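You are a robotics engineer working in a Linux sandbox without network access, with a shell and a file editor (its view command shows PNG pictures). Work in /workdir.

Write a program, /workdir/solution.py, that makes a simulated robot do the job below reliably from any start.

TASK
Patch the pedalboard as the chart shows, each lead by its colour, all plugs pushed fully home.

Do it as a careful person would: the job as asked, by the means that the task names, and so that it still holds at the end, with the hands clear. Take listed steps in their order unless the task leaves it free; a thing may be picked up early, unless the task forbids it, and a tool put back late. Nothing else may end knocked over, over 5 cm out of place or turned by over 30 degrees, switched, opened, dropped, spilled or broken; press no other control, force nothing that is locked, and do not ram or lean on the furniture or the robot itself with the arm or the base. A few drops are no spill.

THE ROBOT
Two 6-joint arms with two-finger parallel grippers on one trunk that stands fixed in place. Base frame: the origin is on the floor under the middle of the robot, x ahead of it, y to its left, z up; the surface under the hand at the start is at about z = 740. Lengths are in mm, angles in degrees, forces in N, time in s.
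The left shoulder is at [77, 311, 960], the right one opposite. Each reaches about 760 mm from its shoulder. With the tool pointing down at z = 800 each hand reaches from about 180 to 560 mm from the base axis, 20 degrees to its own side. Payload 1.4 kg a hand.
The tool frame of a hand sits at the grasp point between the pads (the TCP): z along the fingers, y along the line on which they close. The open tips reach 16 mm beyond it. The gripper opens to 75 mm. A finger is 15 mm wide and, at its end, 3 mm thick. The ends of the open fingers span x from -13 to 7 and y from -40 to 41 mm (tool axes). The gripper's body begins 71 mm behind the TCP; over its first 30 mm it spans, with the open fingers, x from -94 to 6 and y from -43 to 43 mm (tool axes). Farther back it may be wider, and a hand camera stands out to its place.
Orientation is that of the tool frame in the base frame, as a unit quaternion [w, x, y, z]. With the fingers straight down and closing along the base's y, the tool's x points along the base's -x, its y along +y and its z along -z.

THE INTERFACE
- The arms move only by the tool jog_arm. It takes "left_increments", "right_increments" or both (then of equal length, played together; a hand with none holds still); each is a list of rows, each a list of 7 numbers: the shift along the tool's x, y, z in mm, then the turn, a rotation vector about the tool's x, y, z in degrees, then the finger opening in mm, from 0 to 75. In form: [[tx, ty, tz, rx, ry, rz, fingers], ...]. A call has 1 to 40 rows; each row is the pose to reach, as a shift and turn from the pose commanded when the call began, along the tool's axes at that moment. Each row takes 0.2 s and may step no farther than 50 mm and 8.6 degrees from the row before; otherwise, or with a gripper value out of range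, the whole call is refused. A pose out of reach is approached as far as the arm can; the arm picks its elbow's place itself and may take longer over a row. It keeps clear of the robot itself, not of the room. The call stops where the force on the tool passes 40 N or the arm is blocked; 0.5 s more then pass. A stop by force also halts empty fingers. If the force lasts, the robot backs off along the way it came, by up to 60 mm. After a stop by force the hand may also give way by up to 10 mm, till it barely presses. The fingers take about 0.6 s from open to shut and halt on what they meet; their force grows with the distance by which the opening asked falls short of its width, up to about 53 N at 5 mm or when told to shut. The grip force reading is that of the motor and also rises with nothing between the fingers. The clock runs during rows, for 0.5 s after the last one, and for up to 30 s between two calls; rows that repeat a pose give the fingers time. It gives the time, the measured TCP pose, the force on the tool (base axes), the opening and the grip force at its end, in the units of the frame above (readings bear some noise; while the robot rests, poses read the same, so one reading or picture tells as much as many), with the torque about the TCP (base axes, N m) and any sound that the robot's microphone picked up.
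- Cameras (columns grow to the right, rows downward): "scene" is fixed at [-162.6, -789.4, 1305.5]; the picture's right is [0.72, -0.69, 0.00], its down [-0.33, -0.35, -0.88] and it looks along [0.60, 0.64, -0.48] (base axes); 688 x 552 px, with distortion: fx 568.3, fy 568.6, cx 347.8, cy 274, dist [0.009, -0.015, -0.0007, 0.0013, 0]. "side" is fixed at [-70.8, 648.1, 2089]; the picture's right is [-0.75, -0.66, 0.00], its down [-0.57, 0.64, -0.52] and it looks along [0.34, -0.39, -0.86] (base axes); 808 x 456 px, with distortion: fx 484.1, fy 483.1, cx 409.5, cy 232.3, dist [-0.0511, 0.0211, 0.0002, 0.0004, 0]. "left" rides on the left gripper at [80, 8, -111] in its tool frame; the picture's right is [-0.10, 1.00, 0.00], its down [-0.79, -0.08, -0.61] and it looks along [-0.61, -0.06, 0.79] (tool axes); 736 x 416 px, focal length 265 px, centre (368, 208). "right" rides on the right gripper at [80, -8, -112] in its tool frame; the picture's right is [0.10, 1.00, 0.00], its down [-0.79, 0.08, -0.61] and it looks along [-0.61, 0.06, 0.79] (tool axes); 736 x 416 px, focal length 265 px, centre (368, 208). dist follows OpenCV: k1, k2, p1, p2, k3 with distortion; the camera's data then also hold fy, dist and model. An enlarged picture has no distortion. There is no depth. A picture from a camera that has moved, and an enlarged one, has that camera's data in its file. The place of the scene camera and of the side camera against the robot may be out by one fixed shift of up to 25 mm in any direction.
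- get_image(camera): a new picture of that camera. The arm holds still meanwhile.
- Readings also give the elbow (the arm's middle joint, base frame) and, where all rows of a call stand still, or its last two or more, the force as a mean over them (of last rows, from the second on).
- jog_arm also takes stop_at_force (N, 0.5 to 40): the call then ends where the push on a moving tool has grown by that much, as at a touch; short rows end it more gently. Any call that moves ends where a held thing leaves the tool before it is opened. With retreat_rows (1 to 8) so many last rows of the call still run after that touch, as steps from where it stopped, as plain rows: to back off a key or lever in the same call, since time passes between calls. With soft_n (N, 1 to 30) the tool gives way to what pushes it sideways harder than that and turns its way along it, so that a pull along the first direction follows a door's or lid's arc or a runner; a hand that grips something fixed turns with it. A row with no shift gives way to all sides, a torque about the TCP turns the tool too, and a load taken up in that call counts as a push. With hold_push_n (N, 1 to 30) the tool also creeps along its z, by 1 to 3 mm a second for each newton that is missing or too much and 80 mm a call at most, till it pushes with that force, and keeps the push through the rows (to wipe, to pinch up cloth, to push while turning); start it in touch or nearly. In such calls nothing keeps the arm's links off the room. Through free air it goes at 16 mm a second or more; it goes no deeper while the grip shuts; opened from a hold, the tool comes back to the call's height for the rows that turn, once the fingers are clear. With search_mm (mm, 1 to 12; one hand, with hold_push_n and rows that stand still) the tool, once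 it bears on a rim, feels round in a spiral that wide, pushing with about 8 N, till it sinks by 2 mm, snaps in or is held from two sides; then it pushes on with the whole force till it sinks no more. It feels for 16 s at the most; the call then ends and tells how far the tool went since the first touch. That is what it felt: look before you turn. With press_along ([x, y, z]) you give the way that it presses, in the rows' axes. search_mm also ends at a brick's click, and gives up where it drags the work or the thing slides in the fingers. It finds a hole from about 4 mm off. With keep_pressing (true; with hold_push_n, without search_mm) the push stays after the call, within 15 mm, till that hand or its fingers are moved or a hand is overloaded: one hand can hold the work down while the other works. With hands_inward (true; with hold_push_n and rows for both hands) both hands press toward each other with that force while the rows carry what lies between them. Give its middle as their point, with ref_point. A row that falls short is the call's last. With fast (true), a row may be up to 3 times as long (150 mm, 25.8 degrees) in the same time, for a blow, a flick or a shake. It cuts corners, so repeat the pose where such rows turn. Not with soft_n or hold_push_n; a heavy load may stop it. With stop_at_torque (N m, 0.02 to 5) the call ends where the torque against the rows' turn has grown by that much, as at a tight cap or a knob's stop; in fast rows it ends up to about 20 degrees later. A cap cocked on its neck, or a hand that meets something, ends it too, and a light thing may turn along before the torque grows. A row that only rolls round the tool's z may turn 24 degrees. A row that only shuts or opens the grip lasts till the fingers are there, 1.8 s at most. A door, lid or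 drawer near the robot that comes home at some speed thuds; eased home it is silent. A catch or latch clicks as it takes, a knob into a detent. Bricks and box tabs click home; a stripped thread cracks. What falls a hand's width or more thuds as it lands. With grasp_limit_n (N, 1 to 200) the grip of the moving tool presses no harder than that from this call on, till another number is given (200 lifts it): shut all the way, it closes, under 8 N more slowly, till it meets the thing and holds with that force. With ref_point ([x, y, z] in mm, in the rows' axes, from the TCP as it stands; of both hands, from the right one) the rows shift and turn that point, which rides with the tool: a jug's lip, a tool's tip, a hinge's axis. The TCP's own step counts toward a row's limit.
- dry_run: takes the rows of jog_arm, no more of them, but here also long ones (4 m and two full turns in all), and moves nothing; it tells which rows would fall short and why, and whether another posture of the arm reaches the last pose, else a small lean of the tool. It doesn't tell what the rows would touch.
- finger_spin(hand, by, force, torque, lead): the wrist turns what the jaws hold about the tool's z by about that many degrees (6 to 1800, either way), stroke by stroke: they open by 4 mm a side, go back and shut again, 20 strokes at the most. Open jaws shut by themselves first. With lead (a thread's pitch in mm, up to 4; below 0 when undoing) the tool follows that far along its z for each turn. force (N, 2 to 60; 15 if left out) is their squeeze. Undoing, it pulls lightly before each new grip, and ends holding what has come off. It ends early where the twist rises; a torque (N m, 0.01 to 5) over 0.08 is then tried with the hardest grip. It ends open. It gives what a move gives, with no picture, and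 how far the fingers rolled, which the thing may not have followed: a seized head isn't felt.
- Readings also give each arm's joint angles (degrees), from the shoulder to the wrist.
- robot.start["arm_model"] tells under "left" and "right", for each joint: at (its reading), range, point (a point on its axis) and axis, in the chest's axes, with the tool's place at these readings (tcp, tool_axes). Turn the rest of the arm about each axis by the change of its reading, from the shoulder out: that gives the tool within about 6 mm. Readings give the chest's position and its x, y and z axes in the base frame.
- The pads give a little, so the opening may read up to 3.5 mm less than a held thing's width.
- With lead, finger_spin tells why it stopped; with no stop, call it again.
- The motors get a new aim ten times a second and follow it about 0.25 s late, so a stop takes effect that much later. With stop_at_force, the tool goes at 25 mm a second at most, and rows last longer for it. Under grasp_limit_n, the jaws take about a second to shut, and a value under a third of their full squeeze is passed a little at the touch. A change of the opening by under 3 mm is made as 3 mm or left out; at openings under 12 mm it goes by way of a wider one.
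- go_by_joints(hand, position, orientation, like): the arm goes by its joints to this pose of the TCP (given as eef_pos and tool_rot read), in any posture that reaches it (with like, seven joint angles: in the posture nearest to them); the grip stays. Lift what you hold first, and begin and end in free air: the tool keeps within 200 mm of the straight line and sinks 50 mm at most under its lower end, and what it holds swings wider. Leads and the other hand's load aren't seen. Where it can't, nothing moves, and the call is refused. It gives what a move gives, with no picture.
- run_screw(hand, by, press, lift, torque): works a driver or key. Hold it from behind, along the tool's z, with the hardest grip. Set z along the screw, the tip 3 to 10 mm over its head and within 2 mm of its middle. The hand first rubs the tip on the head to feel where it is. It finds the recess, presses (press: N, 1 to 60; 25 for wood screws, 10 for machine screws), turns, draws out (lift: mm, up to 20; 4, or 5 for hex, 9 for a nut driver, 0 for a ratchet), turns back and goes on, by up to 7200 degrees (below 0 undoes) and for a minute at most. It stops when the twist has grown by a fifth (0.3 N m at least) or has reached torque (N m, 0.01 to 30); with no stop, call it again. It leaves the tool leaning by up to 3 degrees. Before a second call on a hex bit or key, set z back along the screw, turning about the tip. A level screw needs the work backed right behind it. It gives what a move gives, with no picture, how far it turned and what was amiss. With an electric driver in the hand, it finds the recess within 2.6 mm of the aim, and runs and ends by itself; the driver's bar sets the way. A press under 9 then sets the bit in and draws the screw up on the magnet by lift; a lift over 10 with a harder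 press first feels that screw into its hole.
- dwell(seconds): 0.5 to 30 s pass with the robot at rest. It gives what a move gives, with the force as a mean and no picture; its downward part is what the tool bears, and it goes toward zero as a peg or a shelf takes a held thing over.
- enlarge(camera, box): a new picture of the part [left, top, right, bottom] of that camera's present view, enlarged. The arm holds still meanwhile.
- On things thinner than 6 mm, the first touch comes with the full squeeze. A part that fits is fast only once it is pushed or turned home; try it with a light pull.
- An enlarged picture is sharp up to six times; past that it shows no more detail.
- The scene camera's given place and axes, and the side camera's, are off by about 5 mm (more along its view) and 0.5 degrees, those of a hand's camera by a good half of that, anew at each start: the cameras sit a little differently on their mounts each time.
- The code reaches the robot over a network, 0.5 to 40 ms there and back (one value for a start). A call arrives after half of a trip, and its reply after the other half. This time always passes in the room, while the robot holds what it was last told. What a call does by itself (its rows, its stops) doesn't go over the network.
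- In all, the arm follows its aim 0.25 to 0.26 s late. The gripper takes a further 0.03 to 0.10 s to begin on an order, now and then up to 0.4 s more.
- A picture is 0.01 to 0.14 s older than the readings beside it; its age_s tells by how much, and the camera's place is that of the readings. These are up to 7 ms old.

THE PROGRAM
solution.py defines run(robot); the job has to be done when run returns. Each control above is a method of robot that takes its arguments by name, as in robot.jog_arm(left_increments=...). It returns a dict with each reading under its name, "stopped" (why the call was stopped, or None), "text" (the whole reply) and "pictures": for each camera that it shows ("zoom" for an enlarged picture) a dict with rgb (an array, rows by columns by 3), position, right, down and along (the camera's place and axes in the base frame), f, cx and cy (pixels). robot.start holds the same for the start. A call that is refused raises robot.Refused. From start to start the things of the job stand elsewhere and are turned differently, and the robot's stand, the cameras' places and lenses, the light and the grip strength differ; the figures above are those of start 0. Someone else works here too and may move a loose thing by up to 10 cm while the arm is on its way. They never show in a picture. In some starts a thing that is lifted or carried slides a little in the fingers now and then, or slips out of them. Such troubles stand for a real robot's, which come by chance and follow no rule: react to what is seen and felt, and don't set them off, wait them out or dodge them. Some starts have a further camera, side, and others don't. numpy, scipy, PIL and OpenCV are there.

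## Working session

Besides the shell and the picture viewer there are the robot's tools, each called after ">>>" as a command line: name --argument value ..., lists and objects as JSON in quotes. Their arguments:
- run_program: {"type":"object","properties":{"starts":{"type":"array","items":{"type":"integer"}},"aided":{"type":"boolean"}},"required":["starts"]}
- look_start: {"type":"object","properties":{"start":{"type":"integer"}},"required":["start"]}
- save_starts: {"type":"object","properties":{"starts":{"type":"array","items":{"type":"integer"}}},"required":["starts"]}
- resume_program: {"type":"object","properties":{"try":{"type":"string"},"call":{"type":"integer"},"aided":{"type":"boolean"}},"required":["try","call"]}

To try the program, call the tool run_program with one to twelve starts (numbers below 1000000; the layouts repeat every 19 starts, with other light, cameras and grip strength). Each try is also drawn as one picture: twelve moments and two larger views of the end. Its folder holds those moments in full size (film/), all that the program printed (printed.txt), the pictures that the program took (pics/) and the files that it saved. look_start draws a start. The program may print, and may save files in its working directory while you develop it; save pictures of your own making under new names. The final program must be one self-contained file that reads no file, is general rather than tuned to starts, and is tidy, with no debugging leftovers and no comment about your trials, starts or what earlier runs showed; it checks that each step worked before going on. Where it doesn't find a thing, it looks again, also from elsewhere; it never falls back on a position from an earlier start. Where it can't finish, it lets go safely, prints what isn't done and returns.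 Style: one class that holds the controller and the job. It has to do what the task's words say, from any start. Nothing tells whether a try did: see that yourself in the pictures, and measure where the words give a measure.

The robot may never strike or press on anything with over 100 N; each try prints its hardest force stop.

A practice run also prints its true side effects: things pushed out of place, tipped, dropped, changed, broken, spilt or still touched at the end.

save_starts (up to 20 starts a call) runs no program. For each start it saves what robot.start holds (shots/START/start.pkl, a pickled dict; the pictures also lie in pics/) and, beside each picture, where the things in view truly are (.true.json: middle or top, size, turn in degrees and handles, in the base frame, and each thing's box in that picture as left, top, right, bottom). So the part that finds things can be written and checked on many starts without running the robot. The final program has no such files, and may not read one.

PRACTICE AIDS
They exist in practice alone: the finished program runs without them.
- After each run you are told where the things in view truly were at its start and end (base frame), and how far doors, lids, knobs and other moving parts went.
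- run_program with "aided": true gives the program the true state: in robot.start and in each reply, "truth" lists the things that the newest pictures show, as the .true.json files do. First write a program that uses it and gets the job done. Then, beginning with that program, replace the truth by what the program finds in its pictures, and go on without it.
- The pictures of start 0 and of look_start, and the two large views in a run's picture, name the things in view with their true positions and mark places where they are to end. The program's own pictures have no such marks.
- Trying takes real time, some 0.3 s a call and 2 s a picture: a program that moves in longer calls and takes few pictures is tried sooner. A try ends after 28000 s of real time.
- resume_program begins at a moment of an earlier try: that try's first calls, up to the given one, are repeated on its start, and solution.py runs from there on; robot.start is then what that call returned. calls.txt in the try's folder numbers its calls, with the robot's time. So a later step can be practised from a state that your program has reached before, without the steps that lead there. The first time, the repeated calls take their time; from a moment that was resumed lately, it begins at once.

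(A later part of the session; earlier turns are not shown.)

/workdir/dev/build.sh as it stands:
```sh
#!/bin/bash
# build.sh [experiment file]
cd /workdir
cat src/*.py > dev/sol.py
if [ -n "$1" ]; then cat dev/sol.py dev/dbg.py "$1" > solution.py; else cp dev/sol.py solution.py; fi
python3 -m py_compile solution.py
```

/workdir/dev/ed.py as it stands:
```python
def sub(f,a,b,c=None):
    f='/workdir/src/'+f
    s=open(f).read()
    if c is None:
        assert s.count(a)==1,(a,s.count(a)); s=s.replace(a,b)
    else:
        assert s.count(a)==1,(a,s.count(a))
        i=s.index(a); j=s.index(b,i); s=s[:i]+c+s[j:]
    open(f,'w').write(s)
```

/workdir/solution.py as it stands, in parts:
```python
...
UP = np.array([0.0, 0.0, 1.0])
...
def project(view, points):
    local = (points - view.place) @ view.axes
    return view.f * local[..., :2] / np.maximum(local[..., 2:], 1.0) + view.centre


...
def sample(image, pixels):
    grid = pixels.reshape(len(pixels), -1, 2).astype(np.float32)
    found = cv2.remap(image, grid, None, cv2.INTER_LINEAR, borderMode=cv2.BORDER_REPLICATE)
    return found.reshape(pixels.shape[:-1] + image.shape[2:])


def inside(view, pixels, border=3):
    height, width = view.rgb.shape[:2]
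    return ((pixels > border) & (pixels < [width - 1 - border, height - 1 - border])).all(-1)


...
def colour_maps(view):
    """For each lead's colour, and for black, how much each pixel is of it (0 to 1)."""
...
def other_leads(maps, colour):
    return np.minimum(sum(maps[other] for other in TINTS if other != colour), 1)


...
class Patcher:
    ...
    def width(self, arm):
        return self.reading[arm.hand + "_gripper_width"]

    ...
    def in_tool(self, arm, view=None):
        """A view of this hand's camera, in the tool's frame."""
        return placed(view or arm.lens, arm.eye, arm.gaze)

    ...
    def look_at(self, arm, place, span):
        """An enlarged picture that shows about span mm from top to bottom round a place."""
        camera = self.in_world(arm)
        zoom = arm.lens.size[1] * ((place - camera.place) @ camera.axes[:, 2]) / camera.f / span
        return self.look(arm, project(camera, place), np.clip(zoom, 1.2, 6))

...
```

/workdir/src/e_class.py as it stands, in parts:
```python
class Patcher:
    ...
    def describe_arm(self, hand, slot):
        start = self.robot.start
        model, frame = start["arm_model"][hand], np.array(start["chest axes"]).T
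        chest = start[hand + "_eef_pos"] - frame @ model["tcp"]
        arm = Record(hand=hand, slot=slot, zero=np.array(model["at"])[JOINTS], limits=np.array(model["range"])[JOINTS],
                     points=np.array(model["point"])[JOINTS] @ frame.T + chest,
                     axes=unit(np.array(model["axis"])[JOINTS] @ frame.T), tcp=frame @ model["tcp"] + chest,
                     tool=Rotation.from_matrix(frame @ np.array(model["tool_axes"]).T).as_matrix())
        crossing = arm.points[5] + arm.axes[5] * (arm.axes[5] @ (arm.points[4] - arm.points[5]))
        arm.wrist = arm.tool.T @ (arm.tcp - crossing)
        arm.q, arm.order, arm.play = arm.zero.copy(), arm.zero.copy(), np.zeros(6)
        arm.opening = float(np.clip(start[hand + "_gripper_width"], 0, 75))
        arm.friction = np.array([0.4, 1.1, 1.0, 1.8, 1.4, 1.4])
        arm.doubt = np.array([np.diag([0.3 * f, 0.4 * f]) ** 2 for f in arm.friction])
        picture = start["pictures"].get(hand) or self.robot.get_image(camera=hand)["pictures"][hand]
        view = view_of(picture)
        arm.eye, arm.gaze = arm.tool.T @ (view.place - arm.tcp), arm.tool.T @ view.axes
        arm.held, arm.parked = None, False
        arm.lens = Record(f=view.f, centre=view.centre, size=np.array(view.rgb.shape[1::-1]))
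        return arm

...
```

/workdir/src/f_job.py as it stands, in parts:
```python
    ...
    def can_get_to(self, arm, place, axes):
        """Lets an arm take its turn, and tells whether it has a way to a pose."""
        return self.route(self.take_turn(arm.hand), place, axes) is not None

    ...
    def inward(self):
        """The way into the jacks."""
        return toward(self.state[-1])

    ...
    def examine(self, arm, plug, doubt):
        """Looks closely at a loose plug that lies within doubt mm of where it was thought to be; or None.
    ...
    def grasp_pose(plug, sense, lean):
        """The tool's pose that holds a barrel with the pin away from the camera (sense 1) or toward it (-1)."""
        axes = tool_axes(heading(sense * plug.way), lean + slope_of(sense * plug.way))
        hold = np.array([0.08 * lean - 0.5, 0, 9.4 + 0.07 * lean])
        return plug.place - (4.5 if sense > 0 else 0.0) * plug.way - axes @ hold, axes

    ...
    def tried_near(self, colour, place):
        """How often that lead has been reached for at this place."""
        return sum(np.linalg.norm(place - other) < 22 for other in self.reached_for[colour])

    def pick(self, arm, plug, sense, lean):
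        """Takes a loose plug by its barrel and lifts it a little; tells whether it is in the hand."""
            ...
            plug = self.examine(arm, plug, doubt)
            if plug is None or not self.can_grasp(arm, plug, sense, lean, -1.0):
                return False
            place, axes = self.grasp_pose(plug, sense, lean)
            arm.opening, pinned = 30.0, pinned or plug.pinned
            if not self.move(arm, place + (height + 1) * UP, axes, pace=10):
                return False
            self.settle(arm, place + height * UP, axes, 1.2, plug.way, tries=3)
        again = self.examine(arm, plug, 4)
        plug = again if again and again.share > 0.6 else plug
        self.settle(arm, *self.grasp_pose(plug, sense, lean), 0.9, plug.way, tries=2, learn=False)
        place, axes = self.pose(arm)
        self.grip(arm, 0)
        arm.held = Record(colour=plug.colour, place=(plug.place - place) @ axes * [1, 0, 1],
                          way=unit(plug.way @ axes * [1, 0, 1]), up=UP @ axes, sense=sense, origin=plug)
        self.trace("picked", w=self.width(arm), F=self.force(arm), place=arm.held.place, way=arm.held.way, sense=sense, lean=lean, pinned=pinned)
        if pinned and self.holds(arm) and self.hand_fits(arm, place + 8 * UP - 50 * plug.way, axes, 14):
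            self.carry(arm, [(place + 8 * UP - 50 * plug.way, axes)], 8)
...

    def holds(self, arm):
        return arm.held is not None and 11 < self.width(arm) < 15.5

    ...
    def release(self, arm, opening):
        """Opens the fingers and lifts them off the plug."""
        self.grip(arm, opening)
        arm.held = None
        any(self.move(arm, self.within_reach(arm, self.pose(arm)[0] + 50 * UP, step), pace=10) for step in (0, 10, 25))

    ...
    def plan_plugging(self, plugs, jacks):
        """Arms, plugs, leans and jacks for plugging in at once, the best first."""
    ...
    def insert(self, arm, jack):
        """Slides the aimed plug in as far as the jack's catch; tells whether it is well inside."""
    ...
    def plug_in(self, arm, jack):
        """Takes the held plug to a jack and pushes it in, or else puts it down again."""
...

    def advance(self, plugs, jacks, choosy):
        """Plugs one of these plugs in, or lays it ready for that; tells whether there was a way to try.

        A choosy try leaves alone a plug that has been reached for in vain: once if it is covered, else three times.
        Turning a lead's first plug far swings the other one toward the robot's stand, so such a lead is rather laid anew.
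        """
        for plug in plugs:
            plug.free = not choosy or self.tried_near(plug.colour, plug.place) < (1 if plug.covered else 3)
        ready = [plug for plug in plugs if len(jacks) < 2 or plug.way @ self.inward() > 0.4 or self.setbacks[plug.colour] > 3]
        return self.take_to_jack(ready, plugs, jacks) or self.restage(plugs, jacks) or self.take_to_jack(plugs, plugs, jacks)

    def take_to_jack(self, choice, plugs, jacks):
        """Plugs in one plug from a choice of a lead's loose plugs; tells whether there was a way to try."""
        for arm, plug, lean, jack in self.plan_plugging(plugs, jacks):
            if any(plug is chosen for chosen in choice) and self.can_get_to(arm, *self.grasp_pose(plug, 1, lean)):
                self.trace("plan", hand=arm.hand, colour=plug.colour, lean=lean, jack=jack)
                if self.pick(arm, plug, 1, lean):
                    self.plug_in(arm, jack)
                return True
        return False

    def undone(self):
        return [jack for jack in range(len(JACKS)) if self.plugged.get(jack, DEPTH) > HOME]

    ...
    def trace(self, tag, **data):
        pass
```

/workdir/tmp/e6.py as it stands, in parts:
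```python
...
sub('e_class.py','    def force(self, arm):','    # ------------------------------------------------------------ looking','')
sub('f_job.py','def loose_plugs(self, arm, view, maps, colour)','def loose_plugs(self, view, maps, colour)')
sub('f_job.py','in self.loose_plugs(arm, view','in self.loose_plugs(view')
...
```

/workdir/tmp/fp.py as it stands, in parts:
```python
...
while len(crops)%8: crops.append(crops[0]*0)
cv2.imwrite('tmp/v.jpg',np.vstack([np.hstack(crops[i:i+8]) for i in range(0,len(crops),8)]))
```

>>> run_program --starts '[38,39,40,41,42,43,44,45,46,47]'

```text
start 38: the program ran to its end; ended at 2087 s after 2519 calls; force stops 0; side effects: none; picture: runs/041_start38/film.png
truly, at the start (base frame, mm): red pedal lead middle [406.0, 579.0, 749.0]; red patch plug middle [305.0, 590.0, 749.0], turned 77.0 degrees; red patch plug middle [299.0, 556.0, 747.0], turned 107.0 degrees; yellow pedal lead middle [434.0, -488.0, 743.0]; yellow patch plug middle [333.0, -442.0, 747.0], turned -104.0 degrees; yellow patch plug middle [323.0, -482.0, 747.0], turned -104.0 degrees; green pedal lead middle [519.0, -590.0, 743.0]; green patch plug middle [419.0, -541.0, 747.0], turned -105.0 degrees; green patch plug middle [408.0, -582.0, 747.0], turned -105.0 degrees; blue pedal lead middle [416.0, 491.0, 743.0]; blue patch plug middle [311.0, 454.0, 747.0], turned -60.0 degrees; blue patch plug middle [332.0, 418.0, 747.0], turned -60.0 degrees
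truly, at the end (base frame, mm): red pedal lead middle [299.0, 95.0, 777.0]; red patch plug middle [397.0, 152.0, 787.0], turned 99.0 degrees; red patch plug middle [405.0, 53.0, 787.0], turned 94.0 degrees; yellow pedal lead middle [316.0, -77.0, 762.0]; yellow patch plug middle [421.0, -146.0, 787.0], turned 94.0 degrees; yellow patch plug middle [408.0, 13.0, 787.0], turned 95.0 degrees; green pedal lead middle [316.0, -127.0, 771.0]; green patch plug middle [424.0, -186.0, 787.0], turned 94.0 degrees; green patch plug middle [413.0, -47.0, 787.0], turned 95.0 degrees; blue pedal lead middle [317.0, 3.0, 769.0]; blue patch plug middle [400.0, 112.0, 787.0], turned -85.0 degrees; blue patch plug middle [416.0, -87.0, 787.0], turned -85.0 degrees
truly, parts that move: teal box right side turns from 90 (shut) to 0 (open) degrees: 0 at the start, 0 to 0 on the way, 0 at the end; teal box right back ear turns from 90 (shut) to 0 (open) degrees: 0 at the start, 0 to 0 on the way, 0 at the end; teal box right lid wing turns from 90 (shut) to 0 (open) degrees: 0 at the start, 0 to 0 on the way, 0 at the end
All four leads are patched and their plugs are home.

start 39: the program ran to its end; ended at 1683 s after 1955 calls; force stops 0; side effects: none; picture: runs/041_start39/film.png
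truly, at the start (base frame, mm): red pedal lead middle [572.0, 430.0, 745.0]; red patch plug middle [464.0, 465.0, 747.0], turned -98.0 degrees; red patch plug middle [463.0, 422.0, 747.0], turned -98.0 degrees; yellow pedal lead middle [592.0, -513.0, 744.0]; yellow patch plug middle [481.0, -527.0, 747.0], turned -72.0 degrees; yellow patch plug middle [494.0, -568.0, 747.0], turned -72.0 degrees; green pedal lead middle [468.0, -517.0, 743.0]; green patch plug middle [361.0, -545.0, 747.0], turned -65.0 degrees; green patch plug middle [379.0, -583.0, 747.0], turned -65.0 degrees; blue pedal lead middle [566.0, 368.0, 746.0]; blue patch plug middle [459.0, 355.0, 747.0], turned -71.0 degrees; blue patch plug middle [467.0, 312.0, 747.0], turned -69.0 degrees
truly, at the end (base frame, mm): red pedal lead middle [370.0, 55.0, 778.0]; red patch plug middle [470.0, 13.0, 787.0], turned -87.0 degrees; red patch plug middle [466.0, 113.0, 787.0], turned -87.0 degrees; yellow pedal lead middle [375.0, -111.0, 770.0]; yellow patch plug middle [471.0, -27.0, 787.0], turned -87.0 degrees; yellow patch plug middle [478.0, -187.0, 787.0], turned -88.0 degrees; green pedal lead middle [373.0, -161.0, 772.0]; green patch plug middle [479.0, -227.0, 787.0], turned 92.0 degrees; green patch plug middle [474.0, -87.0, 787.0], turned 93.0 degrees; blue pedal lead middle [380.0, -32.0, 768.0]; blue patch plug middle [467.0, 73.0, 787.0], turned -87.0 degrees; blue patch plug middle [475.0, -127.0, 787.0], turned -88.0 degrees
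All four leads are patched and their plugs are home.

start 40: the program ran to its end; ended at 2188 s after 2608 calls; force stops 0; side effects: none; picture: runs/041_start40/film.png
truly, at the start (base frame, mm): red pedal lead middle [378.0, 569.0, 743.0]; red patch plug middle [275.0, 529.0, 747.0], turned -58.0 degrees; red patch plug middle [297.0, 493.0, 747.0], turned -58.0 degrees; yellow pedal lead middle [454.0, -501.0, 743.0]; yellow patch plug middle [364.0, -434.0, 747.0], turned -116.0 degrees; yellow patch plug middle [347.0, -472.0, 747.0], turned -116.0 degrees; green pedal lead middle [520.0, -572.0, 745.0]; green patch plug middle [411.0, -554.0, 747.0], turned -91.0 degrees; green patch plug middle [410.0, -592.0, 747.0], turned -89.0 degrees; blue pedal lead middle [587.0, 494.0, 743.0]; blue patch plug middle [479.0, 468.0, 747.0], turned -66.0 degrees; blue patch plug middle [497.0, 430.0, 747.0], turned -66.0 degrees; pedalboard middle [447.0, -43.0, 789.0], turned -105.0 degrees; patching work board middle [432.0, -39.0, 751.0], turned -105.0 degrees
truly, at the end (base frame, mm): red pedal lead middle [359.0, 125.0, 777.0]; red patch plug middle [443.0, 134.0, 787.0], turned 72.0 degrees; red patch plug middle [417.0, 38.0, 787.0], turned -105.0 degrees; yellow pedal lead middle [284.0, -55.0, 783.0]; yellow patch plug middle [363.0, -155.0, 787.0], turned 74.0 degrees; yellow patch plug middle [406.0, -1.0, 787.0], turned 75.0 degrees; green pedal lead middle [270.0, -98.0, 781.0]; green patch plug middle [353.0, -193.0, 787.0], turned 74.0 degrees; green patch plug middle [390.0, -58.0, 787.0], turned 74.0 degrees; blue pedal lead middle [316.0, 26.0, 772.0]; blue patch plug middle [379.0, -97.0, 787.0], turned 74.0 degrees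; blue patch plug middle [432.0, 96.0, 787.0], turned 75.0 degrees
truly, parts that move: teal box inner wall turns from 90 (shut) to 0 (open) degrees: 0 at the start, 0 to 0 on the way, 0 at the end; teal box wall top turns from 90 (shut) to 0 (open) degrees: -0 at the start, -0 to -0 on the way, -0 at the end; teal box front wall turns from 90 (shut) to 0 (open) degrees: -0 at the start, -0 to -0 on the way, -0 at the end; teal box right front ear turns from 90 (shut) to 0 (open) degrees: -0 at the start, -0 to -0 on the way, -0 at the end; teal box right side turns from 90 (shut) to 0 (open) degrees: 0 at the start, 0 to 0 on the way, 0 at the end
All four leads are patched and their plugs are home.

start 41: the program ran to its end; ended at 2537 s after 3041 calls; force stops 0; side effects: none; picture: runs/041_start41/film.png
truly, at the start (base frame, mm): red pedal lead middle [526.0, 519.0, 744.0]; red patch plug middle [422.0, 558.0, 747.0], turned -100.0 degrees; red patch plug middle [415.0, 517.0, 748.0], turned -100.0 degrees; yellow pedal lead middle [600.0, -340.0, 743.0]; yellow patch plug middle [490.0, -355.0, 747.0], turned -71.0 degrees; yellow patch plug middle [503.0, -395.0, 747.0], turned -71.0 degrees; green pedal lead middle [387.0, -512.0, 743.0]; green patch plug middle [286.0, -468.0, 747.0], turned -102.0 degrees; green patch plug middle [276.0, -509.0, 747.0], turned -103.0 degrees; blue pedal lead middle [406.0, 495.0, 743.0]; blue patch plug middle [299.0, 465.0, 747.0], turned -64.0 degrees; blue patch plug middle [318.0, 428.0, 747.0], turned -64.0 degrees; pedalboard middle [478.0, -53.0, 789.0], turned -86.0 degrees; patching work board middle [463.0, -54.0, 751.0], turned -86.0 degrees
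truly, at the end (base frame, mm): red pedal lead middle [291.0, 89.0, 767.0]; red patch plug middle [391.0, 27.0, 787.0], turned 86.0 degrees; red patch plug middle [399.0, 126.0, 787.0], turned 86.0 degrees; yellow pedal lead middle [322.0, -98.0, 804.0]; yellow patch plug middle [374.0, -172.0, 787.0], turned 85.0 degrees; yellow patch plug middle [387.0, -13.0, 786.0], turned 85.0 degrees; green pedal lead middle [291.0, -240.0, 779.0]; green patch plug middle [371.0, -213.0, 787.0], turned 86.0 degrees; green patch plug middle [326.0, -132.0, 748.0], turned 11.0 degrees; blue pedal lead middle [296.0, -6.0, 770.0]; blue patch plug middle [396.0, 86.0, 787.0], turned -94.0 degrees; blue patch plug middle [379.0, -112.0, 787.0], turned -95.0 degrees
truly, parts that move: teal box back wall turns from 90 (shut) to 0 (open) degrees: -0 at the start, -0 to -0 on the way, -0 at the end; teal box inner wall turns from 90 (shut) to 0 (open) degrees: 0 at the start, 0 to 0 on the way, 0 at the end; teal box front wall turns from 90 (shut) to 0 (open) degrees: -0 at the start, -0 to -0 on the way, -0 at the end; teal box right front ear turns from 90 (shut) to 0 (open) degrees: -0 at the start, -0 to -0 on the way, -0 at the end; teal box right side turns from 90 (shut) to 0 (open) degrees: 0 at the start, 0 to 0 on the way, 0 at the end
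Not done: the green plug is not in reverb in.

start 42: the program ran to its end; ended at 1922 s after 2193 calls; force stops 0; side effects: none; picture: runs/041_start42/film.png
truly, at the start (base frame, mm): red pedal lead middle [510.0, 527.0, 743.0]; red patch plug middle [400.0, 544.0, 747.0], turned -88.0 degrees; red patch plug middle [402.0, 502.0, 747.0], turned -88.0 degrees; yellow pedal lead middle [537.0, -414.0, 743.0]; yellow patch plug middle [428.0, -434.0, 747.0], turned -69.0 degrees; yellow patch plug middle [443.0, -473.0, 747.0], turned -69.0 degrees; green pedal lead middle [617.0, -590.0, 743.0]; green patch plug middle [519.0, -536.0, 747.0], turned -108.0 degrees; green patch plug middle [507.0, -576.0, 747.0], turned -108.0 degrees; blue pedal lead middle [631.0, 428.0, 743.0]; blue patch plug middle [526.0, 463.0, 747.0], turned -98.0 degrees; blue patch plug middle [520.0, 422.0, 747.0], turned -98.0 degrees
truly, at the end (base frame, mm): red pedal lead middle [403.0, 125.0, 767.0]; red patch plug middle [487.0, 43.0, 787.0], turned 72.0 degrees; red patch plug middle [518.0, 138.0, 787.0], turned 72.0 degrees; yellow pedal lead middle [357.0, -40.0, 765.0]; yellow patch plug middle [425.0, -147.0, 787.0], turned 71.0 degrees; yellow patch plug middle [475.0, 5.0, 787.0], turned 73.0 degrees; green pedal lead middle [338.0, -90.0, 765.0]; green patch plug middle [413.0, -185.0, 787.0], turned 72.0 degrees; green patch plug middle [456.0, -52.0, 787.0], turned 72.0 degrees; blue pedal lead middle [391.0, 32.0, 762.0]; blue patch plug middle [443.0, -90.0, 787.0], turned 72.0 degrees; blue patch plug middle [506.0, 100.0, 787.0], turned 72.0 degrees
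All four leads are patched and their plugs are home.

start 43: the program ran to its end; ended at 1671 s after 1983 calls; force stops 0; side effects: none; picture: runs/041_start43/film.png
truly, at the start (base frame, mm): red pedal lead middle [394.0, 434.0, 743.0]; red patch plug middle [310.0, 507.0, 747.0], turned -120.0 degrees; red patch plug middle [289.0, 470.0, 747.0], turned -120.0 degrees; yellow pedal lead middle [601.0, -411.0, 743.0]; yellow patch plug middle [497.0, -371.0, 747.0], turned -100.0 degrees; yellow patch plug middle [490.0, -412.0, 747.0], turned -100.0 degrees; green pedal lead middle [436.0, -496.0, 743.0]; green patch plug middle [330.0, -462.0, 747.0], turned -97.0 degrees; green patch plug middle [325.0, -504.0, 747.0], turned -97.0 degrees; blue pedal lead middle [640.0, 505.0, 743.0]; blue patch plug middle [533.0, 473.0, 747.0], turned -63.0 degrees; blue patch plug middle [552.0, 436.0, 747.0], turned -63.0 degrees
truly, at the end (base frame, mm): red pedal lead middle [298.0, 119.0, 769.0]; red patch plug middle [393.0, 47.0, 787.0], turned 82.0 degrees; red patch plug middle [407.0, 146.0, 787.0], turned 82.0 degrees; yellow pedal lead middle [277.0, -58.0, 765.0]; yellow patch plug middle [364.0, -150.0, 787.0], turned 81.0 degrees; yellow patch plug middle [387.0, 8.0, 787.0], turned 82.0 degrees; green pedal lead middle [265.0, -103.0, 780.0]; green patch plug middle [359.0, -190.0, 787.0], turned 81.0 degrees; green patch plug middle [378.0, -52.0, 787.0], turned 82.0 degrees; blue pedal lead middle [299.0, 29.0, 766.0]; blue patch plug middle [373.0, -91.0, 787.0], turned 82.0 degrees; blue patch plug middle [401.0, 107.0, 787.0], turned 82.0 degrees
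truly, parts that move: teal box left front ear turns from 90 (shut) to 0 (open) degrees: -0 at the start, -0 to -0 on the way, -0 at the end; teal box left side turns from 90 (shut) to 0 (open) degrees: 0 at the start, 0 to 0 on the way, 0 at the end; teal box front wall turns from 90 (shut) to 0 (open) degrees: -0 at the start, -0 to -0 on the way, -0 at the end; teal box wall top turns from 90 (shut) to 0 (open) degrees: -0 at the start, -0 to -0 on the way, -0 at the end; teal box inner wall turns from 90 (shut) to 0 (open) degrees: 0 at the start, 0 to 0 on the way, 0 at the end
All four leads are patched and their plugs are home.

start 44: the program ran to its end; ended at 1899 s after 2294 calls; force stops 0; side effects: none; picture: runs/041_start44/film.png
truly, at the start (base frame, mm): red pedal lead middle [538.0, 536.0, 744.0]; red patch plug middle [429.0, 556.0, 747.0], turned -89.0 degrees; red patch plug middle [428.0, 513.0, 747.0], turned -89.0 degrees; yellow pedal lead middle [543.0, -519.0, 743.0]; yellow patch plug middle [452.0, -453.0, 747.0], turned -116.0 degrees; yellow patch plug middle [435.0, -491.0, 747.0], turned -115.0 degrees; green pedal lead middle [577.0, -556.0, 745.0]; green patch plug middle [469.0, -537.0, 747.0], turned -91.0 degrees; green patch plug middle [467.0, -580.0, 747.0], turned -87.0 degrees; blue pedal lead middle [409.0, 492.0, 743.0]; blue patch plug middle [303.0, 458.0, 747.0], turned -62.0 degrees; blue patch plug middle [323.0, 421.0, 747.0], turned -62.0 degrees; pedalboard middle [479.0, 48.0, 789.0], turned -102.0 degrees; patching work board middle [464.0, 51.0, 751.0], turned -102.0 degrees
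truly, at the end (base frame, mm): red pedal lead middle [351.0, 198.0, 772.0]; red patch plug middle [446.0, 127.0, 787.0], turned 78.0 degrees; red patch plug middle [466.0, 225.0, 787.0], turned 78.0 degrees; yellow pedal lead middle [357.0, 37.0, 782.0]; yellow patch plug middle [406.0, -68.0, 787.0], turned 78.0 degrees; yellow patch plug middle [438.0, 88.0, 787.0], turned 78.0 degrees; green pedal lead middle [308.0, -22.0, 780.0]; green patch plug middle [398.0, -108.0, 787.0], turned 78.0 degrees; green patch plug middle [426.0, 29.0, 787.0], turned 78.0 degrees; blue pedal lead middle [346.0, 107.0, 768.0]; blue patch plug middle [418.0, -9.0, 787.0], turned 78.0 degrees; blue patch plug middle [458.0, 186.0, 787.0], turned 79.0 degrees
truly, parts that move: teal box left side turns from 90 (shut) to 0 (open) degrees: 0 at the start, 0 to 0 on the way, 0 at the end; teal box left front ear turns from 90 (shut) to 0 (open) degrees: -0 at the start, -0 to -0 on the way, -0 at the end
All four leads are patched and their plugs are home.

start 45: the program ran to its end; ended at 1903 s after 2200 calls; force stops 0; side effects: none; picture: runs/041_start45/film.png
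truly, at the start (base frame, mm): red pedal lead middle [643.0, 625.0, 743.0]; red patch plug middle [538.0, 661.0, 747.0], turned -99.0 degrees; red patch plug middle [532.0, 620.0, 747.0], turned -99.0 degrees; yellow pedal lead middle [679.0, -311.0, 743.0]; yellow patch plug middle [574.0, -275.0, 747.0], turned -98.0 degrees; yellow patch plug middle [568.0, -317.0, 747.0], turned -98.0 degrees; green pedal lead middle [553.0, -369.0, 743.0]; green patch plug middle [442.0, -366.0, 747.0], turned -81.0 degrees; green patch plug middle [449.0, -408.0, 747.0], turned -81.0 degrees; blue pedal lead middle [557.0, 576.0, 743.0]; blue patch plug middle [446.0, 592.0, 747.0], turned -81.0 degrees; blue patch plug middle [452.0, 550.0, 747.0], turned -81.0 degrees
truly, at the end (base frame, mm): red pedal lead middle [398.0, 280.0, 768.0]; red patch plug middle [499.0, 308.0, 787.0], turned 78.0 degrees; red patch plug middle [478.0, 210.0, 787.0], turned 78.0 degrees; yellow pedal lead middle [362.0, 116.0, 771.0]; yellow patch plug middle [436.0, 14.0, 787.0], turned 78.0 degrees; yellow patch plug middle [470.0, 171.0, 787.0], turned 78.0 degrees; green pedal lead middle [353.0, 72.0, 782.0]; green patch plug middle [457.0, 112.0, 787.0], turned 79.0 degrees; green patch plug middle [428.0, -24.0, 787.0], turned 77.0 degrees; blue pedal lead middle [381.0, 193.0, 763.0]; blue patch plug middle [449.0, 73.0, 787.0], turned 77.0 degrees; blue patch plug middle [490.0, 269.0, 787.0], turned 79.0 degrees
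All four leads are patched and their plugs are home.

start 46: the program ran to its end; ended at 1692 s after 1970 calls; force stops 0; side effects: none; picture: runs/041_start46/film.png
truly, at the start (base frame, mm): red pedal lead middle [591.0, 554.0, 743.0]; red patch plug middle [493.0, 607.0, 747.0], turned -107.0 degrees; red patch plug middle [480.0, 567.0, 747.0], turned -107.0 degrees; yellow pedal lead middle [612.0, -329.0, 743.0]; yellow patch plug middle [508.0, -289.0, 747.0], turned -100.0 degrees; yellow patch plug middle [500.0, -330.0, 747.0], turned -100.0 degrees; green pedal lead middle [491.0, -431.0, 743.0]; green patch plug middle [380.0, -442.0, 747.0], turned -73.0 degrees; green patch plug middle [393.0, -482.0, 747.0], turned -73.0 degrees; blue pedal lead middle [452.0, 461.0, 743.0]; blue patch plug middle [355.0, 514.0, 747.0], turned -108.0 degrees; blue patch plug middle [342.0, 475.0, 747.0], turned -108.0 degrees
truly, at the end (base frame, mm): red pedal lead middle [288.0, 110.0, 773.0]; red patch plug middle [395.0, 64.0, 787.0], turned 91.0 degrees; red patch plug middle [394.0, 164.0, 787.0], turned 91.0 degrees; yellow pedal lead middle [294.0, -55.0, 774.0]; yellow patch plug middle [398.0, -135.0, 787.0], turned 90.0 degrees; yellow patch plug middle [396.0, 24.0, 787.0], turned 92.0 degrees; green pedal lead middle [293.0, -106.0, 775.0]; green patch plug middle [398.0, -175.0, 787.0], turned 90.0 degrees; green patch plug middle [396.0, -36.0, 787.0], turned 92.0 degrees; blue pedal lead middle [302.0, 22.0, 773.0]; blue patch plug middle [397.0, -75.0, 787.0], turned 91.0 degrees; blue patch plug middle [394.0, 124.0, 787.0], turned 91.0 degrees
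All four leads are patched and their plugs are home.

start 47: the program ran to its end; ended at 2088 s after 2528 calls; force stops 0; side effects: none; picture: runs/041_start47/film.png
truly, at the start (base frame, mm): red pedal lead middle [407.0, 406.0, 743.0]; red patch plug middle [297.0, 392.0, 747.0], turned -72.0 degrees; red patch plug middle [310.0, 352.0, 747.0], turned -72.0 degrees; yellow pedal lead middle [421.0, -446.0, 743.0]; yellow patch plug middle [319.0, -491.0, 747.0], turned -55.0 degrees; yellow patch plug middle [343.0, -525.0, 747.0], turned -55.0 degrees; green pedal lead middle [541.0, -568.0, 743.0]; green patch plug middle [430.0, -578.0, 747.0], turned -74.0 degrees; green patch plug middle [442.0, -618.0, 747.0], turned -74.0 degrees; blue pedal lead middle [599.0, 395.0, 743.0]; blue patch plug middle [488.0, 390.0, 747.0], turned -77.0 degrees; blue patch plug middle [498.0, 349.0, 747.0], turned -77.0 degrees; pedalboard middle [462.0, -53.0, 789.0], turned -81.0 degrees; patching work board middle [447.0, -55.0, 751.0], turned -81.0 degrees
truly, at the end (base frame, mm): red pedal lead middle [288.0, 47.0, 767.0]; red patch plug middle [400.0, 8.0, 787.0], turned 98.0 degrees; red patch plug middle [384.0, 107.0, 787.0], turned 99.0 degrees; yellow pedal lead middle [340.0, -142.0, 780.0]; yellow patch plug middle [430.0, -190.0, 787.0], turned 99.0 degrees; yellow patch plug middle [406.0, -32.0, 787.0], turned 99.0 degrees; green pedal lead middle [324.0, -170.0, 777.0]; green patch plug middle [437.0, -229.0, 787.0], turned 98.0 degrees; green patch plug middle [415.0, -91.0, 787.0], turned -81.0 degrees; blue pedal lead middle [316.0, -41.0, 768.0]; blue patch plug middle [390.0, 67.0, 787.0], turned 102.0 degrees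; blue patch plug middle [421.0, -130.0, 787.0], turned 99.0 degrees
truly, parts that move: teal box front wall turns from 90 (shut) to 0 (open) degrees: -0 at the start, -0 to -0 on the way, -0 at the end; teal box back wall turns from 90 (shut) to 0 (open) degrees: -0 at the start, -0 to -0 on the way, -0 at the end; teal box right back ear turns from 90 (shut) to 0 (open) degrees: 0 at the start, 0 to 0 on the way, 0 at the end
All four leads are patched and their plugs are home.
```

```bash
cd /workdir && ls runs/041_start41 runs/041_start41/film | head -40; head -5 runs/041_start41/calls.txt; ls runs/041_start41/pics | wc -l
```

```text
runs/041_start41:
calls.txt
film
film.png
pics
printed.txt
solution.py

runs/041_start41/film:
00_0s.png
01_59s.png
02_135s.png
03_211s.png
04_409s.png
05_625s.png
06_857s.png
07_1057s.png
08_1446s.png
09_1780s.png
10_2306s.png
11_2537s.png
1 0.1 s dry_run
2 0.1 s dry_run
3 4.5 s jog_arm
4 4.5 s dry_run
5 4.5 s dry_run
874
```

View /workdir/runs/041_start41/film.png

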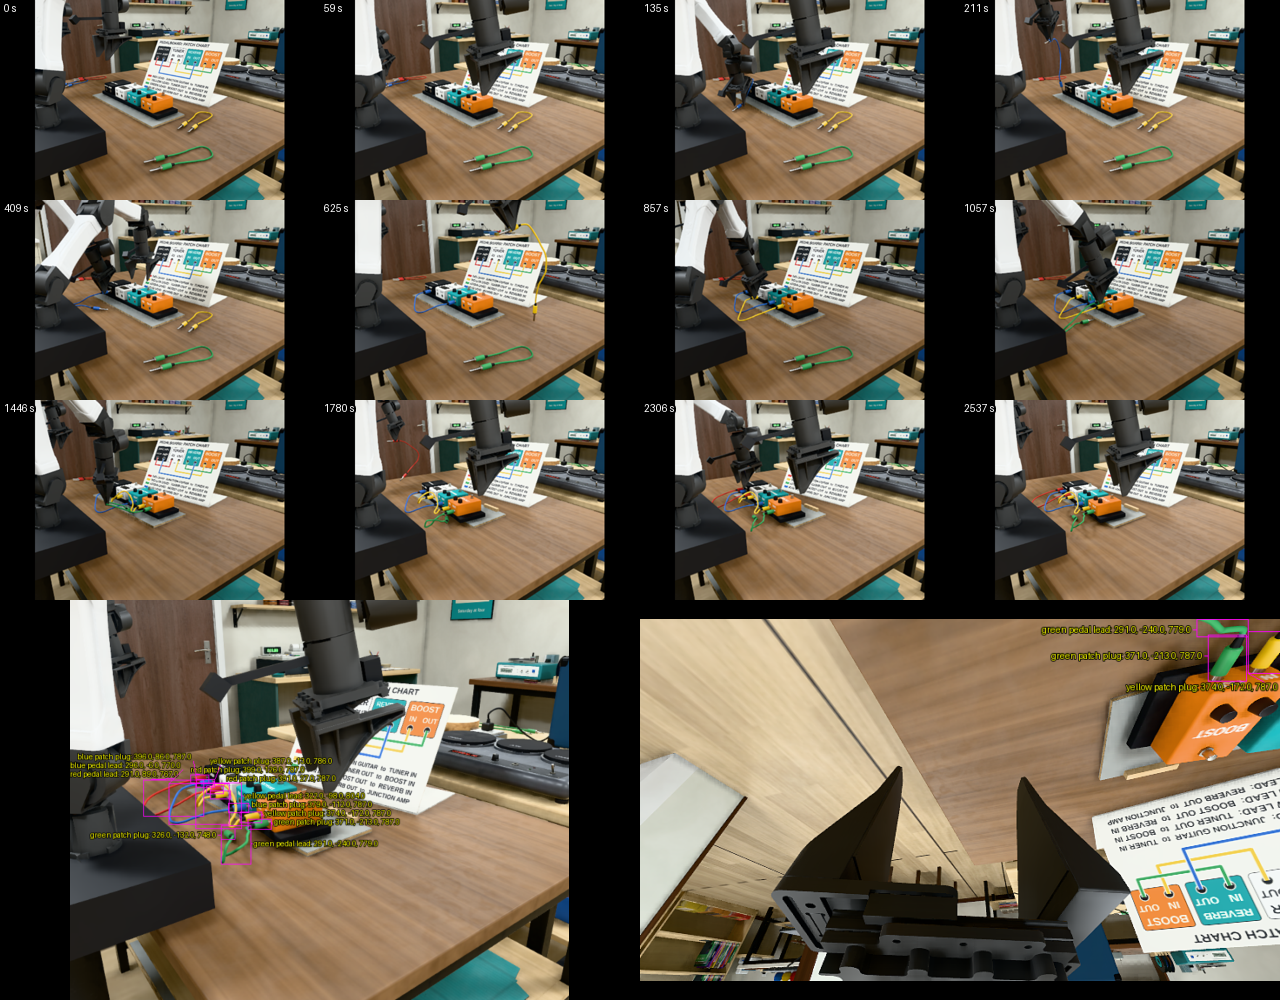

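```bash
cd /workdir && cat > tmp/sheet.py <<'EOF'
"""sheet.py run t0 t1 [n] [kind]: contact sheet of a clean run's pictures between two robot times."""
import sys,glob,re,cv2,numpy as np
run,t0,t1=sys.argv[1],float(sys.argv[2]),float(sys.argv[3]); n=int(sys.argv[4]) if len(sys.argv)>4 else 12
kind=sys.argv[5] if len(sys.argv)>5 else 'all'
calls=[l.split() for l in open(f'runs/{run}/calls.txt')]
pc=[(int(c[0]),float(c[1])) for c in calls if c[3] in('get_image','enlarge')]
fs=sorted(glob.glob(f'runs/{run}/pics/*.png'),key=lambda f:int(f.split('/')[-1].split('_')[0]))
fs=[f for f in fs if int(f.split('/')[-1].split('_')[0])>0]
print(len(pc),len(fs))
fs=fs[len(fs)-len(pc):]
sel=[(c,t,f) for (c,t),f in zip(pc,fs) if t0<=t<=t1 and (kind=='all' or (kind=='zoom')==('zoom' in f))]
print(len(sel),[(c,int(t)) for c,t,f in sel])
sel=[sel[i] for i in sorted(set(np.linspace(0,len(sel)-1,n).round().astype(int)))]
W=420 if n>6 else 640; cols=3 if n>6 else 2; ims=[]
for c,t,f in sel:
    im=cv2.resize(cv2.imread(f),(W,W*416//736),interpolation=cv2.INTER_AREA); cv2.putText(im,f'{c} {t:.0f}s {f.split("_")[-1][:-4]}',(4,16),0,.5,(0,0,255),2); ims.append(im)
while len(ims)%cols: ims.append(ims[0]*0)
cv2.imwrite('tmp/v.jpg',np.vstack([np.hstack(ims[i:i+cols]) for i in range(0,len(ims),cols)]))
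EOF
python3 tmp/sheet.py 041_start41 950 1700 18 wide
```

```text
433 433
55 [(1193, 1013), (1258, 1060), (1268, 1066), (1277, 1070), (1302, 1100), (1325, 1131), (1334, 1141), (1343, 1151), (1385, 1180), (1393, 1184), (1401, 1188), (1411, 1194), (1424, 1201), (1463, 1230), (1467, 1233), (1472, 1235), (1477, 1238), (1482, 1240), (1488, 1244), (1492, 1246), (1497, 1249), (1502, 1252), (1507, 1255), (1512, 1258), (1517, 1261), (1523, 1265), (1528, 1267), (1536, 1275), (1543, 1282), (1547, 1285), (1551, 1288), (1609, 1339), (1650, 1376), (1662, 1385), (1667, 1388), (1708, 1423), (1713, 1426), (1771, 1478), (1776, 1481), (1834, 1536), (1839, 1539), (1844, 1542), (1859, 1558), (1864, 1560), (1914, 1608), (1918, 1611), (1923, 1613), (1971, 1655), (1975, 1658), (1981, 1661), (1987, 1663), (1993, 1667), (1998, 1671), (2020, 1693), (2025, 1695)]
```

View /workdir/tmp/v.jpg

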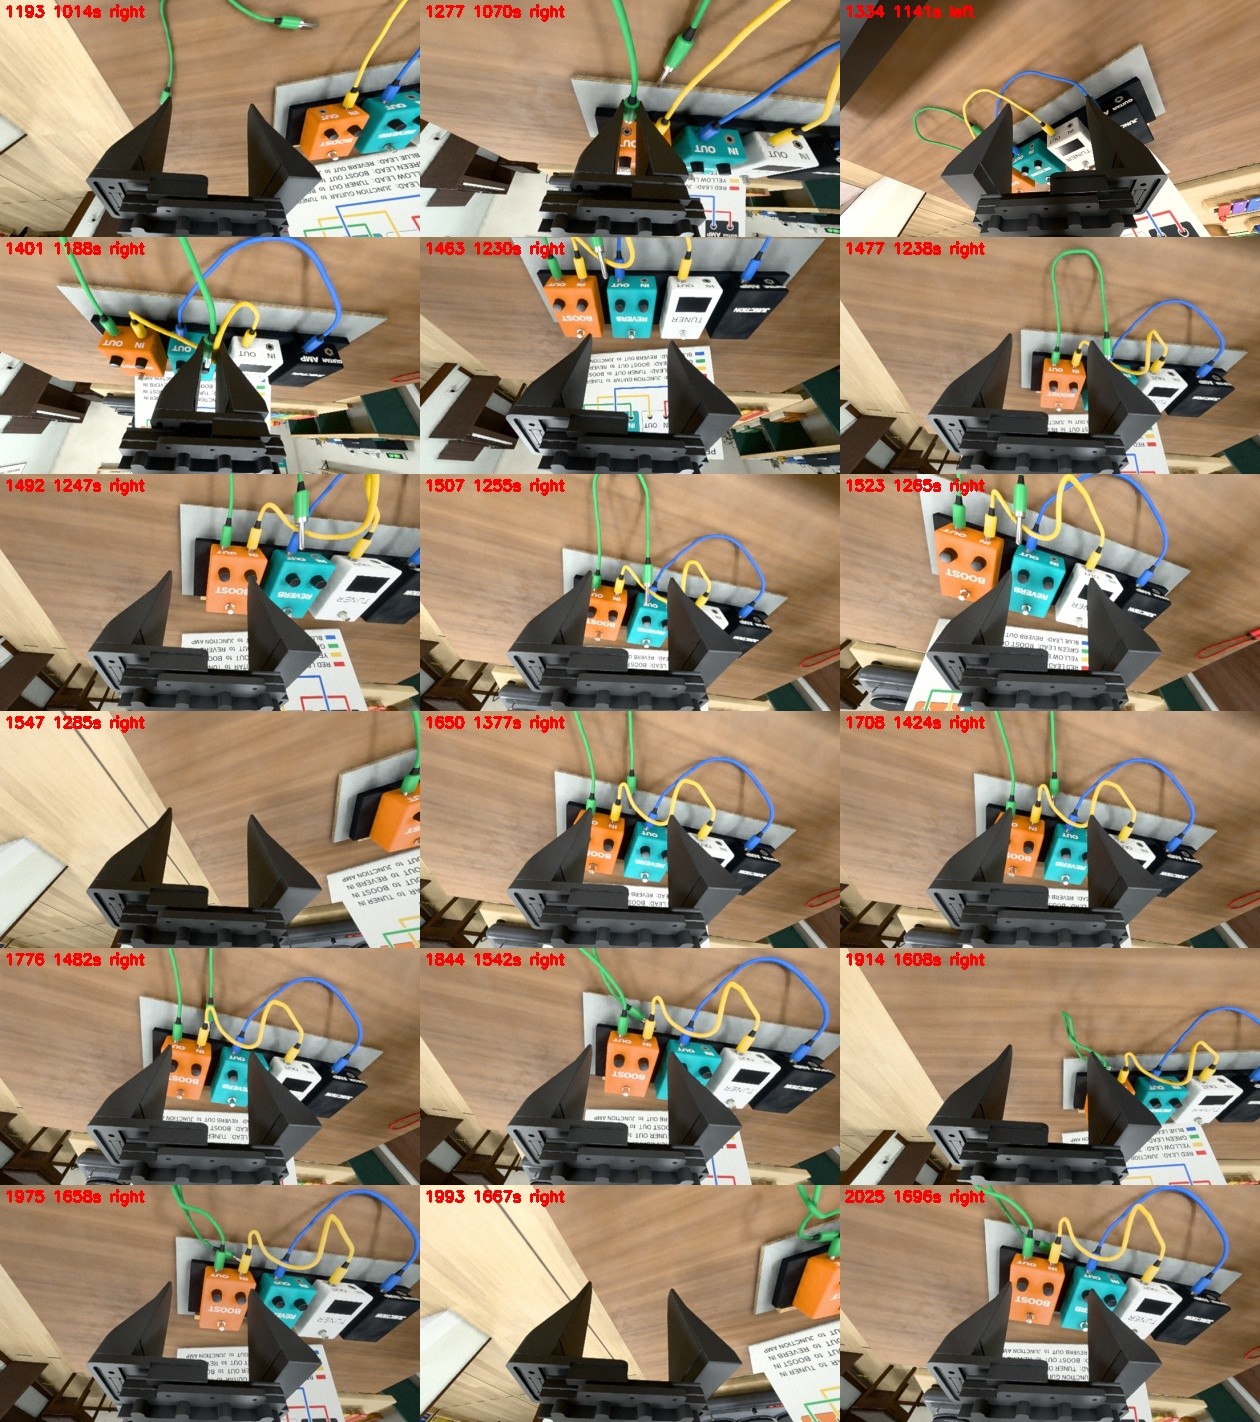

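```bash
cd /workdir && python3 tmp/sheet.py 041_start41 1140 1215 15 all
```

```text
433 433
17 [(1334, 1141), (1335, 1141), (1343, 1151), (1344, 1151), (1350, 1156), (1356, 1160), (1360, 1162), (1385, 1180), (1386, 1180), (1393, 1184), (1394, 1184), (1401, 1188), (1402, 1188), (1411, 1194), (1412, 1194), (1424, 1201), (1425, 1201)]
```

View /workdir/tmp/v.jpg

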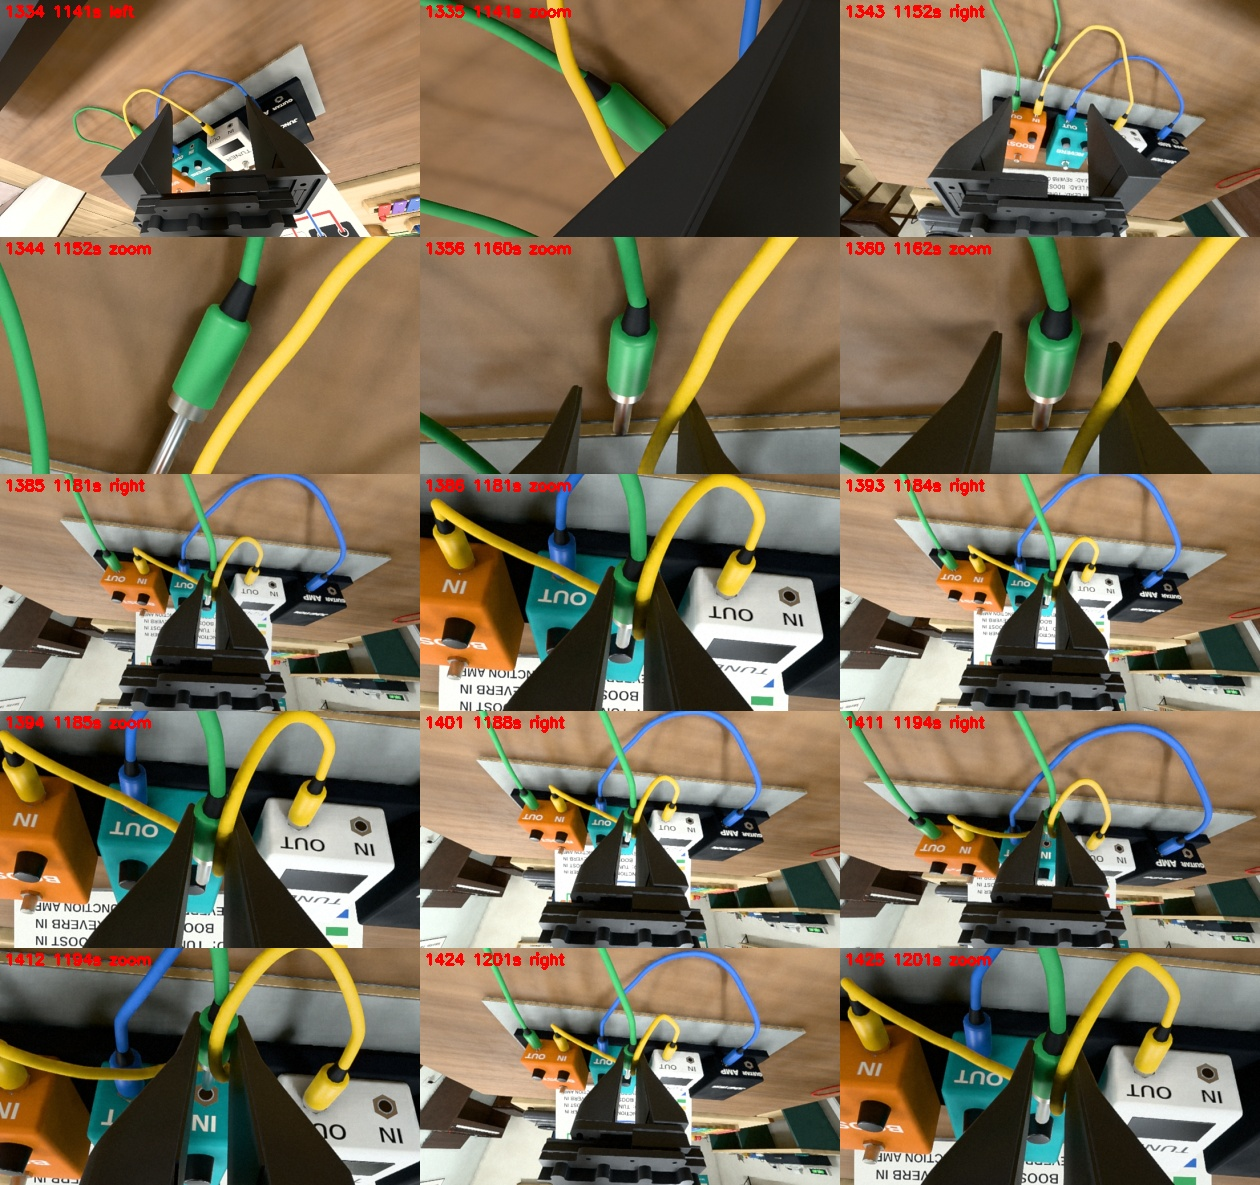

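```bash
cd /workdir && cat > tmp/e7.py <<'EOF'
import sys; sys.path.insert(0,'dev')
from ed import sub
sub('f_job.py','    def advance(self, plugs, jacks, choosy):','    def undone(self):','''    def advance(self, plugs, jacks, choosy):
        """Plugs one of these plugs in, or lays it ready for that; tells whether there was a way to try.

        A choosy try leaves alone a plug that has been reached for in vain: once if it is covered, else three times.
        A lead whose pins both face away from the board is laid anew first, or its free end would swing to the robot's stand.
        """
        for plug in plugs:
            plug.free = not choosy or self.tried_near(plug.colour, plug.place) < (1 if plug.covered else 3)
        averted = len(plugs) == 2 and (plugs[0].way + plugs[1].way) @ self.inward() < -0.2 and self.setbacks[plugs[0].colour] < 4
        steps = (self.restage, self.take_to_jack) if averted else (self.take_to_jack, self.restage)
        return any(step(plugs, jacks) for step in steps)

    def take_to_jack(self, plugs, jacks):
        """Picks up one of a lead's loose plugs and plugs it in; tells whether there was a way to try."""
        for arm, plug, lean, jack in self.plan_plugging(plugs, jacks):
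            if self.can_get_to(arm, *self.grasp_pose(plug, 1, lean)):
                self.trace("plan", hand=arm.hand, colour=plug.colour, lean=lean, jack=jack)
                if self.pick(arm, plug, 1, lean):
                    self.plug_in(arm, jack)
                return True
        return False

''')
sub('f_job.py','''        again = self.examine(arm, plug, 4)
''','''        if self.straddles(arm, plug):
            self.reached_for[plug.colour].append(plug.place)
            self.release(arm, arm.opening)
            return False
        again = self.examine(arm, plug, 4)
''')
sub('f_job.py','''    def holds(self, arm):''','''    def straddles(self, arm, plug):
        """Whether another lead runs in between the open fingers and not out again in front of them, so that they would trap it."""
        view, half = self.in_tool(arm, self.look_at(arm, plug.place + 15 * UP, 110)), self.width(arm) / 2
        corners = [(6, -half - 6, -40), (6, -half - 1.5, 14), (6, half + 1.5, 14), (6, half + 6, -40)]
        rim = project(view, np.vstack([np.linspace(a, b, 40) for a, b in zip(corners, corners[1:])]))
        crossed = (sample(other_leads(colour_maps(view), plug.colour), rim[None])[0] > 0.6) & inside(view, rim)
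        crossings = np.diff(np.r_[0, np.convolve(crossed, np.ones(3)) > 0]) > 0
        self.trace("straddle", crossed=crossed.sum(), crossings=crossings.sum(), view=view)
        return crossed.sum() > 2 and crossings.sum() % 2 == 1

    def holds(self, arm):''')
EOF
python3 tmp/e7.py; dev/build.sh tmp/full.py; tail -8 solution.py; cat tmp/sum.py
```

```text
    def save(s): pickle.dump(s.moves,open('moves.pkl','wb')); s.save2()
    def save2(s): pickle.dump(s.tr,open('trace.pkl','wb'))
    def drive_home(s,arm,jack): s.jack=jack; s.snap('drive_home',hand=arm.hand,jack=jack); return super().drive_home(arm,jack)
    def force(s,arm): return np.array(s.reading[arm.hand+'_contact_force'])
def run(robot):
    d=Debug(robot); d.cap=4000
    try: d.run()
    finally: d.save()
import sys,re,glob
for r in sorted(glob.glob(f'/workdir/runs/{sys.argv[1]}')):
    out=[]
    for l in open(r+'/log.txt'):
        n=re.match(r'\[(\d+)\] (.*)',l)
        if not n: continue
        c,t=n.groups()
        def g(k): 
            m=re.search(k+r'=(\S+)',t); return m.group(1) if m else ''
        if t.startswith('SNAP locate'): out.append(f"\n   {c}:L-{t.split(chr(39))[3][0]}")
        elif t.startswith('plan'): out.append(f"plan({g('hand')[0]},{g('lean')},j{g('jack')})")
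        elif t.startswith('picked'): out.append(f"pick{'+' if g('sense')=='1' else '-'}w{float(g('w')):.0f}{'P' if g('pinned')=='True' else ''}")
        elif t.startswith('lay '): out.append('lay')
        elif t.startswith('stage'): out.append('stage')
        elif t.startswith('tug '): out.append('TUG')
        elif t.startswith('tugging'): out.append('w'+g('w'))
        elif t.startswith('SNAP push_home'): out.append(f'{c}:PH'+t[-2])
        elif t.startswith('SNAP drive_home'): out.append('D'+t.split("'")[3][0])
        elif t.startswith('aim'): out.append('a') if out[-1][-1]!='a' else out.append(out.pop()+'a')
        elif t.startswith('enter'): out.append('e') if out[-1][-1]!='e' else out.append(out.pop()+'e')
        elif t.startswith('shove'):
            if re.match(r'[\d.]+$',out[-1]): out.pop()
            out.append(g('n')+('!' if 'snap' in t else ''))
        elif t.startswith('inspect'): out.append(f"j{g('jack')}={float(g('gap')):.0f}"+('?' if float(g('share'))<.35 else ''))
        elif t.startswith('stop'): out.append(f'{c}:STOP')
        elif t.startswith('held back'): out.append(f'{c}:HELD')
        elif t.startswith('no way'): out.append('noway')
        elif t.startswith('refused'): out.append(f'{c}:REFUSED')
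        elif t.startswith('examine found=None'): out.append('x')
        elif t.startswith('guess'): out.append('guess')
        elif t.startswith('located'): out.append(f"n{t.count('array')}")
        elif t.startswith('NOTE') and 'snap' not in t: out.append(f'{c}:'+t[5:40])
    print('==',r.split('/')[-1],' '.join(out))
```

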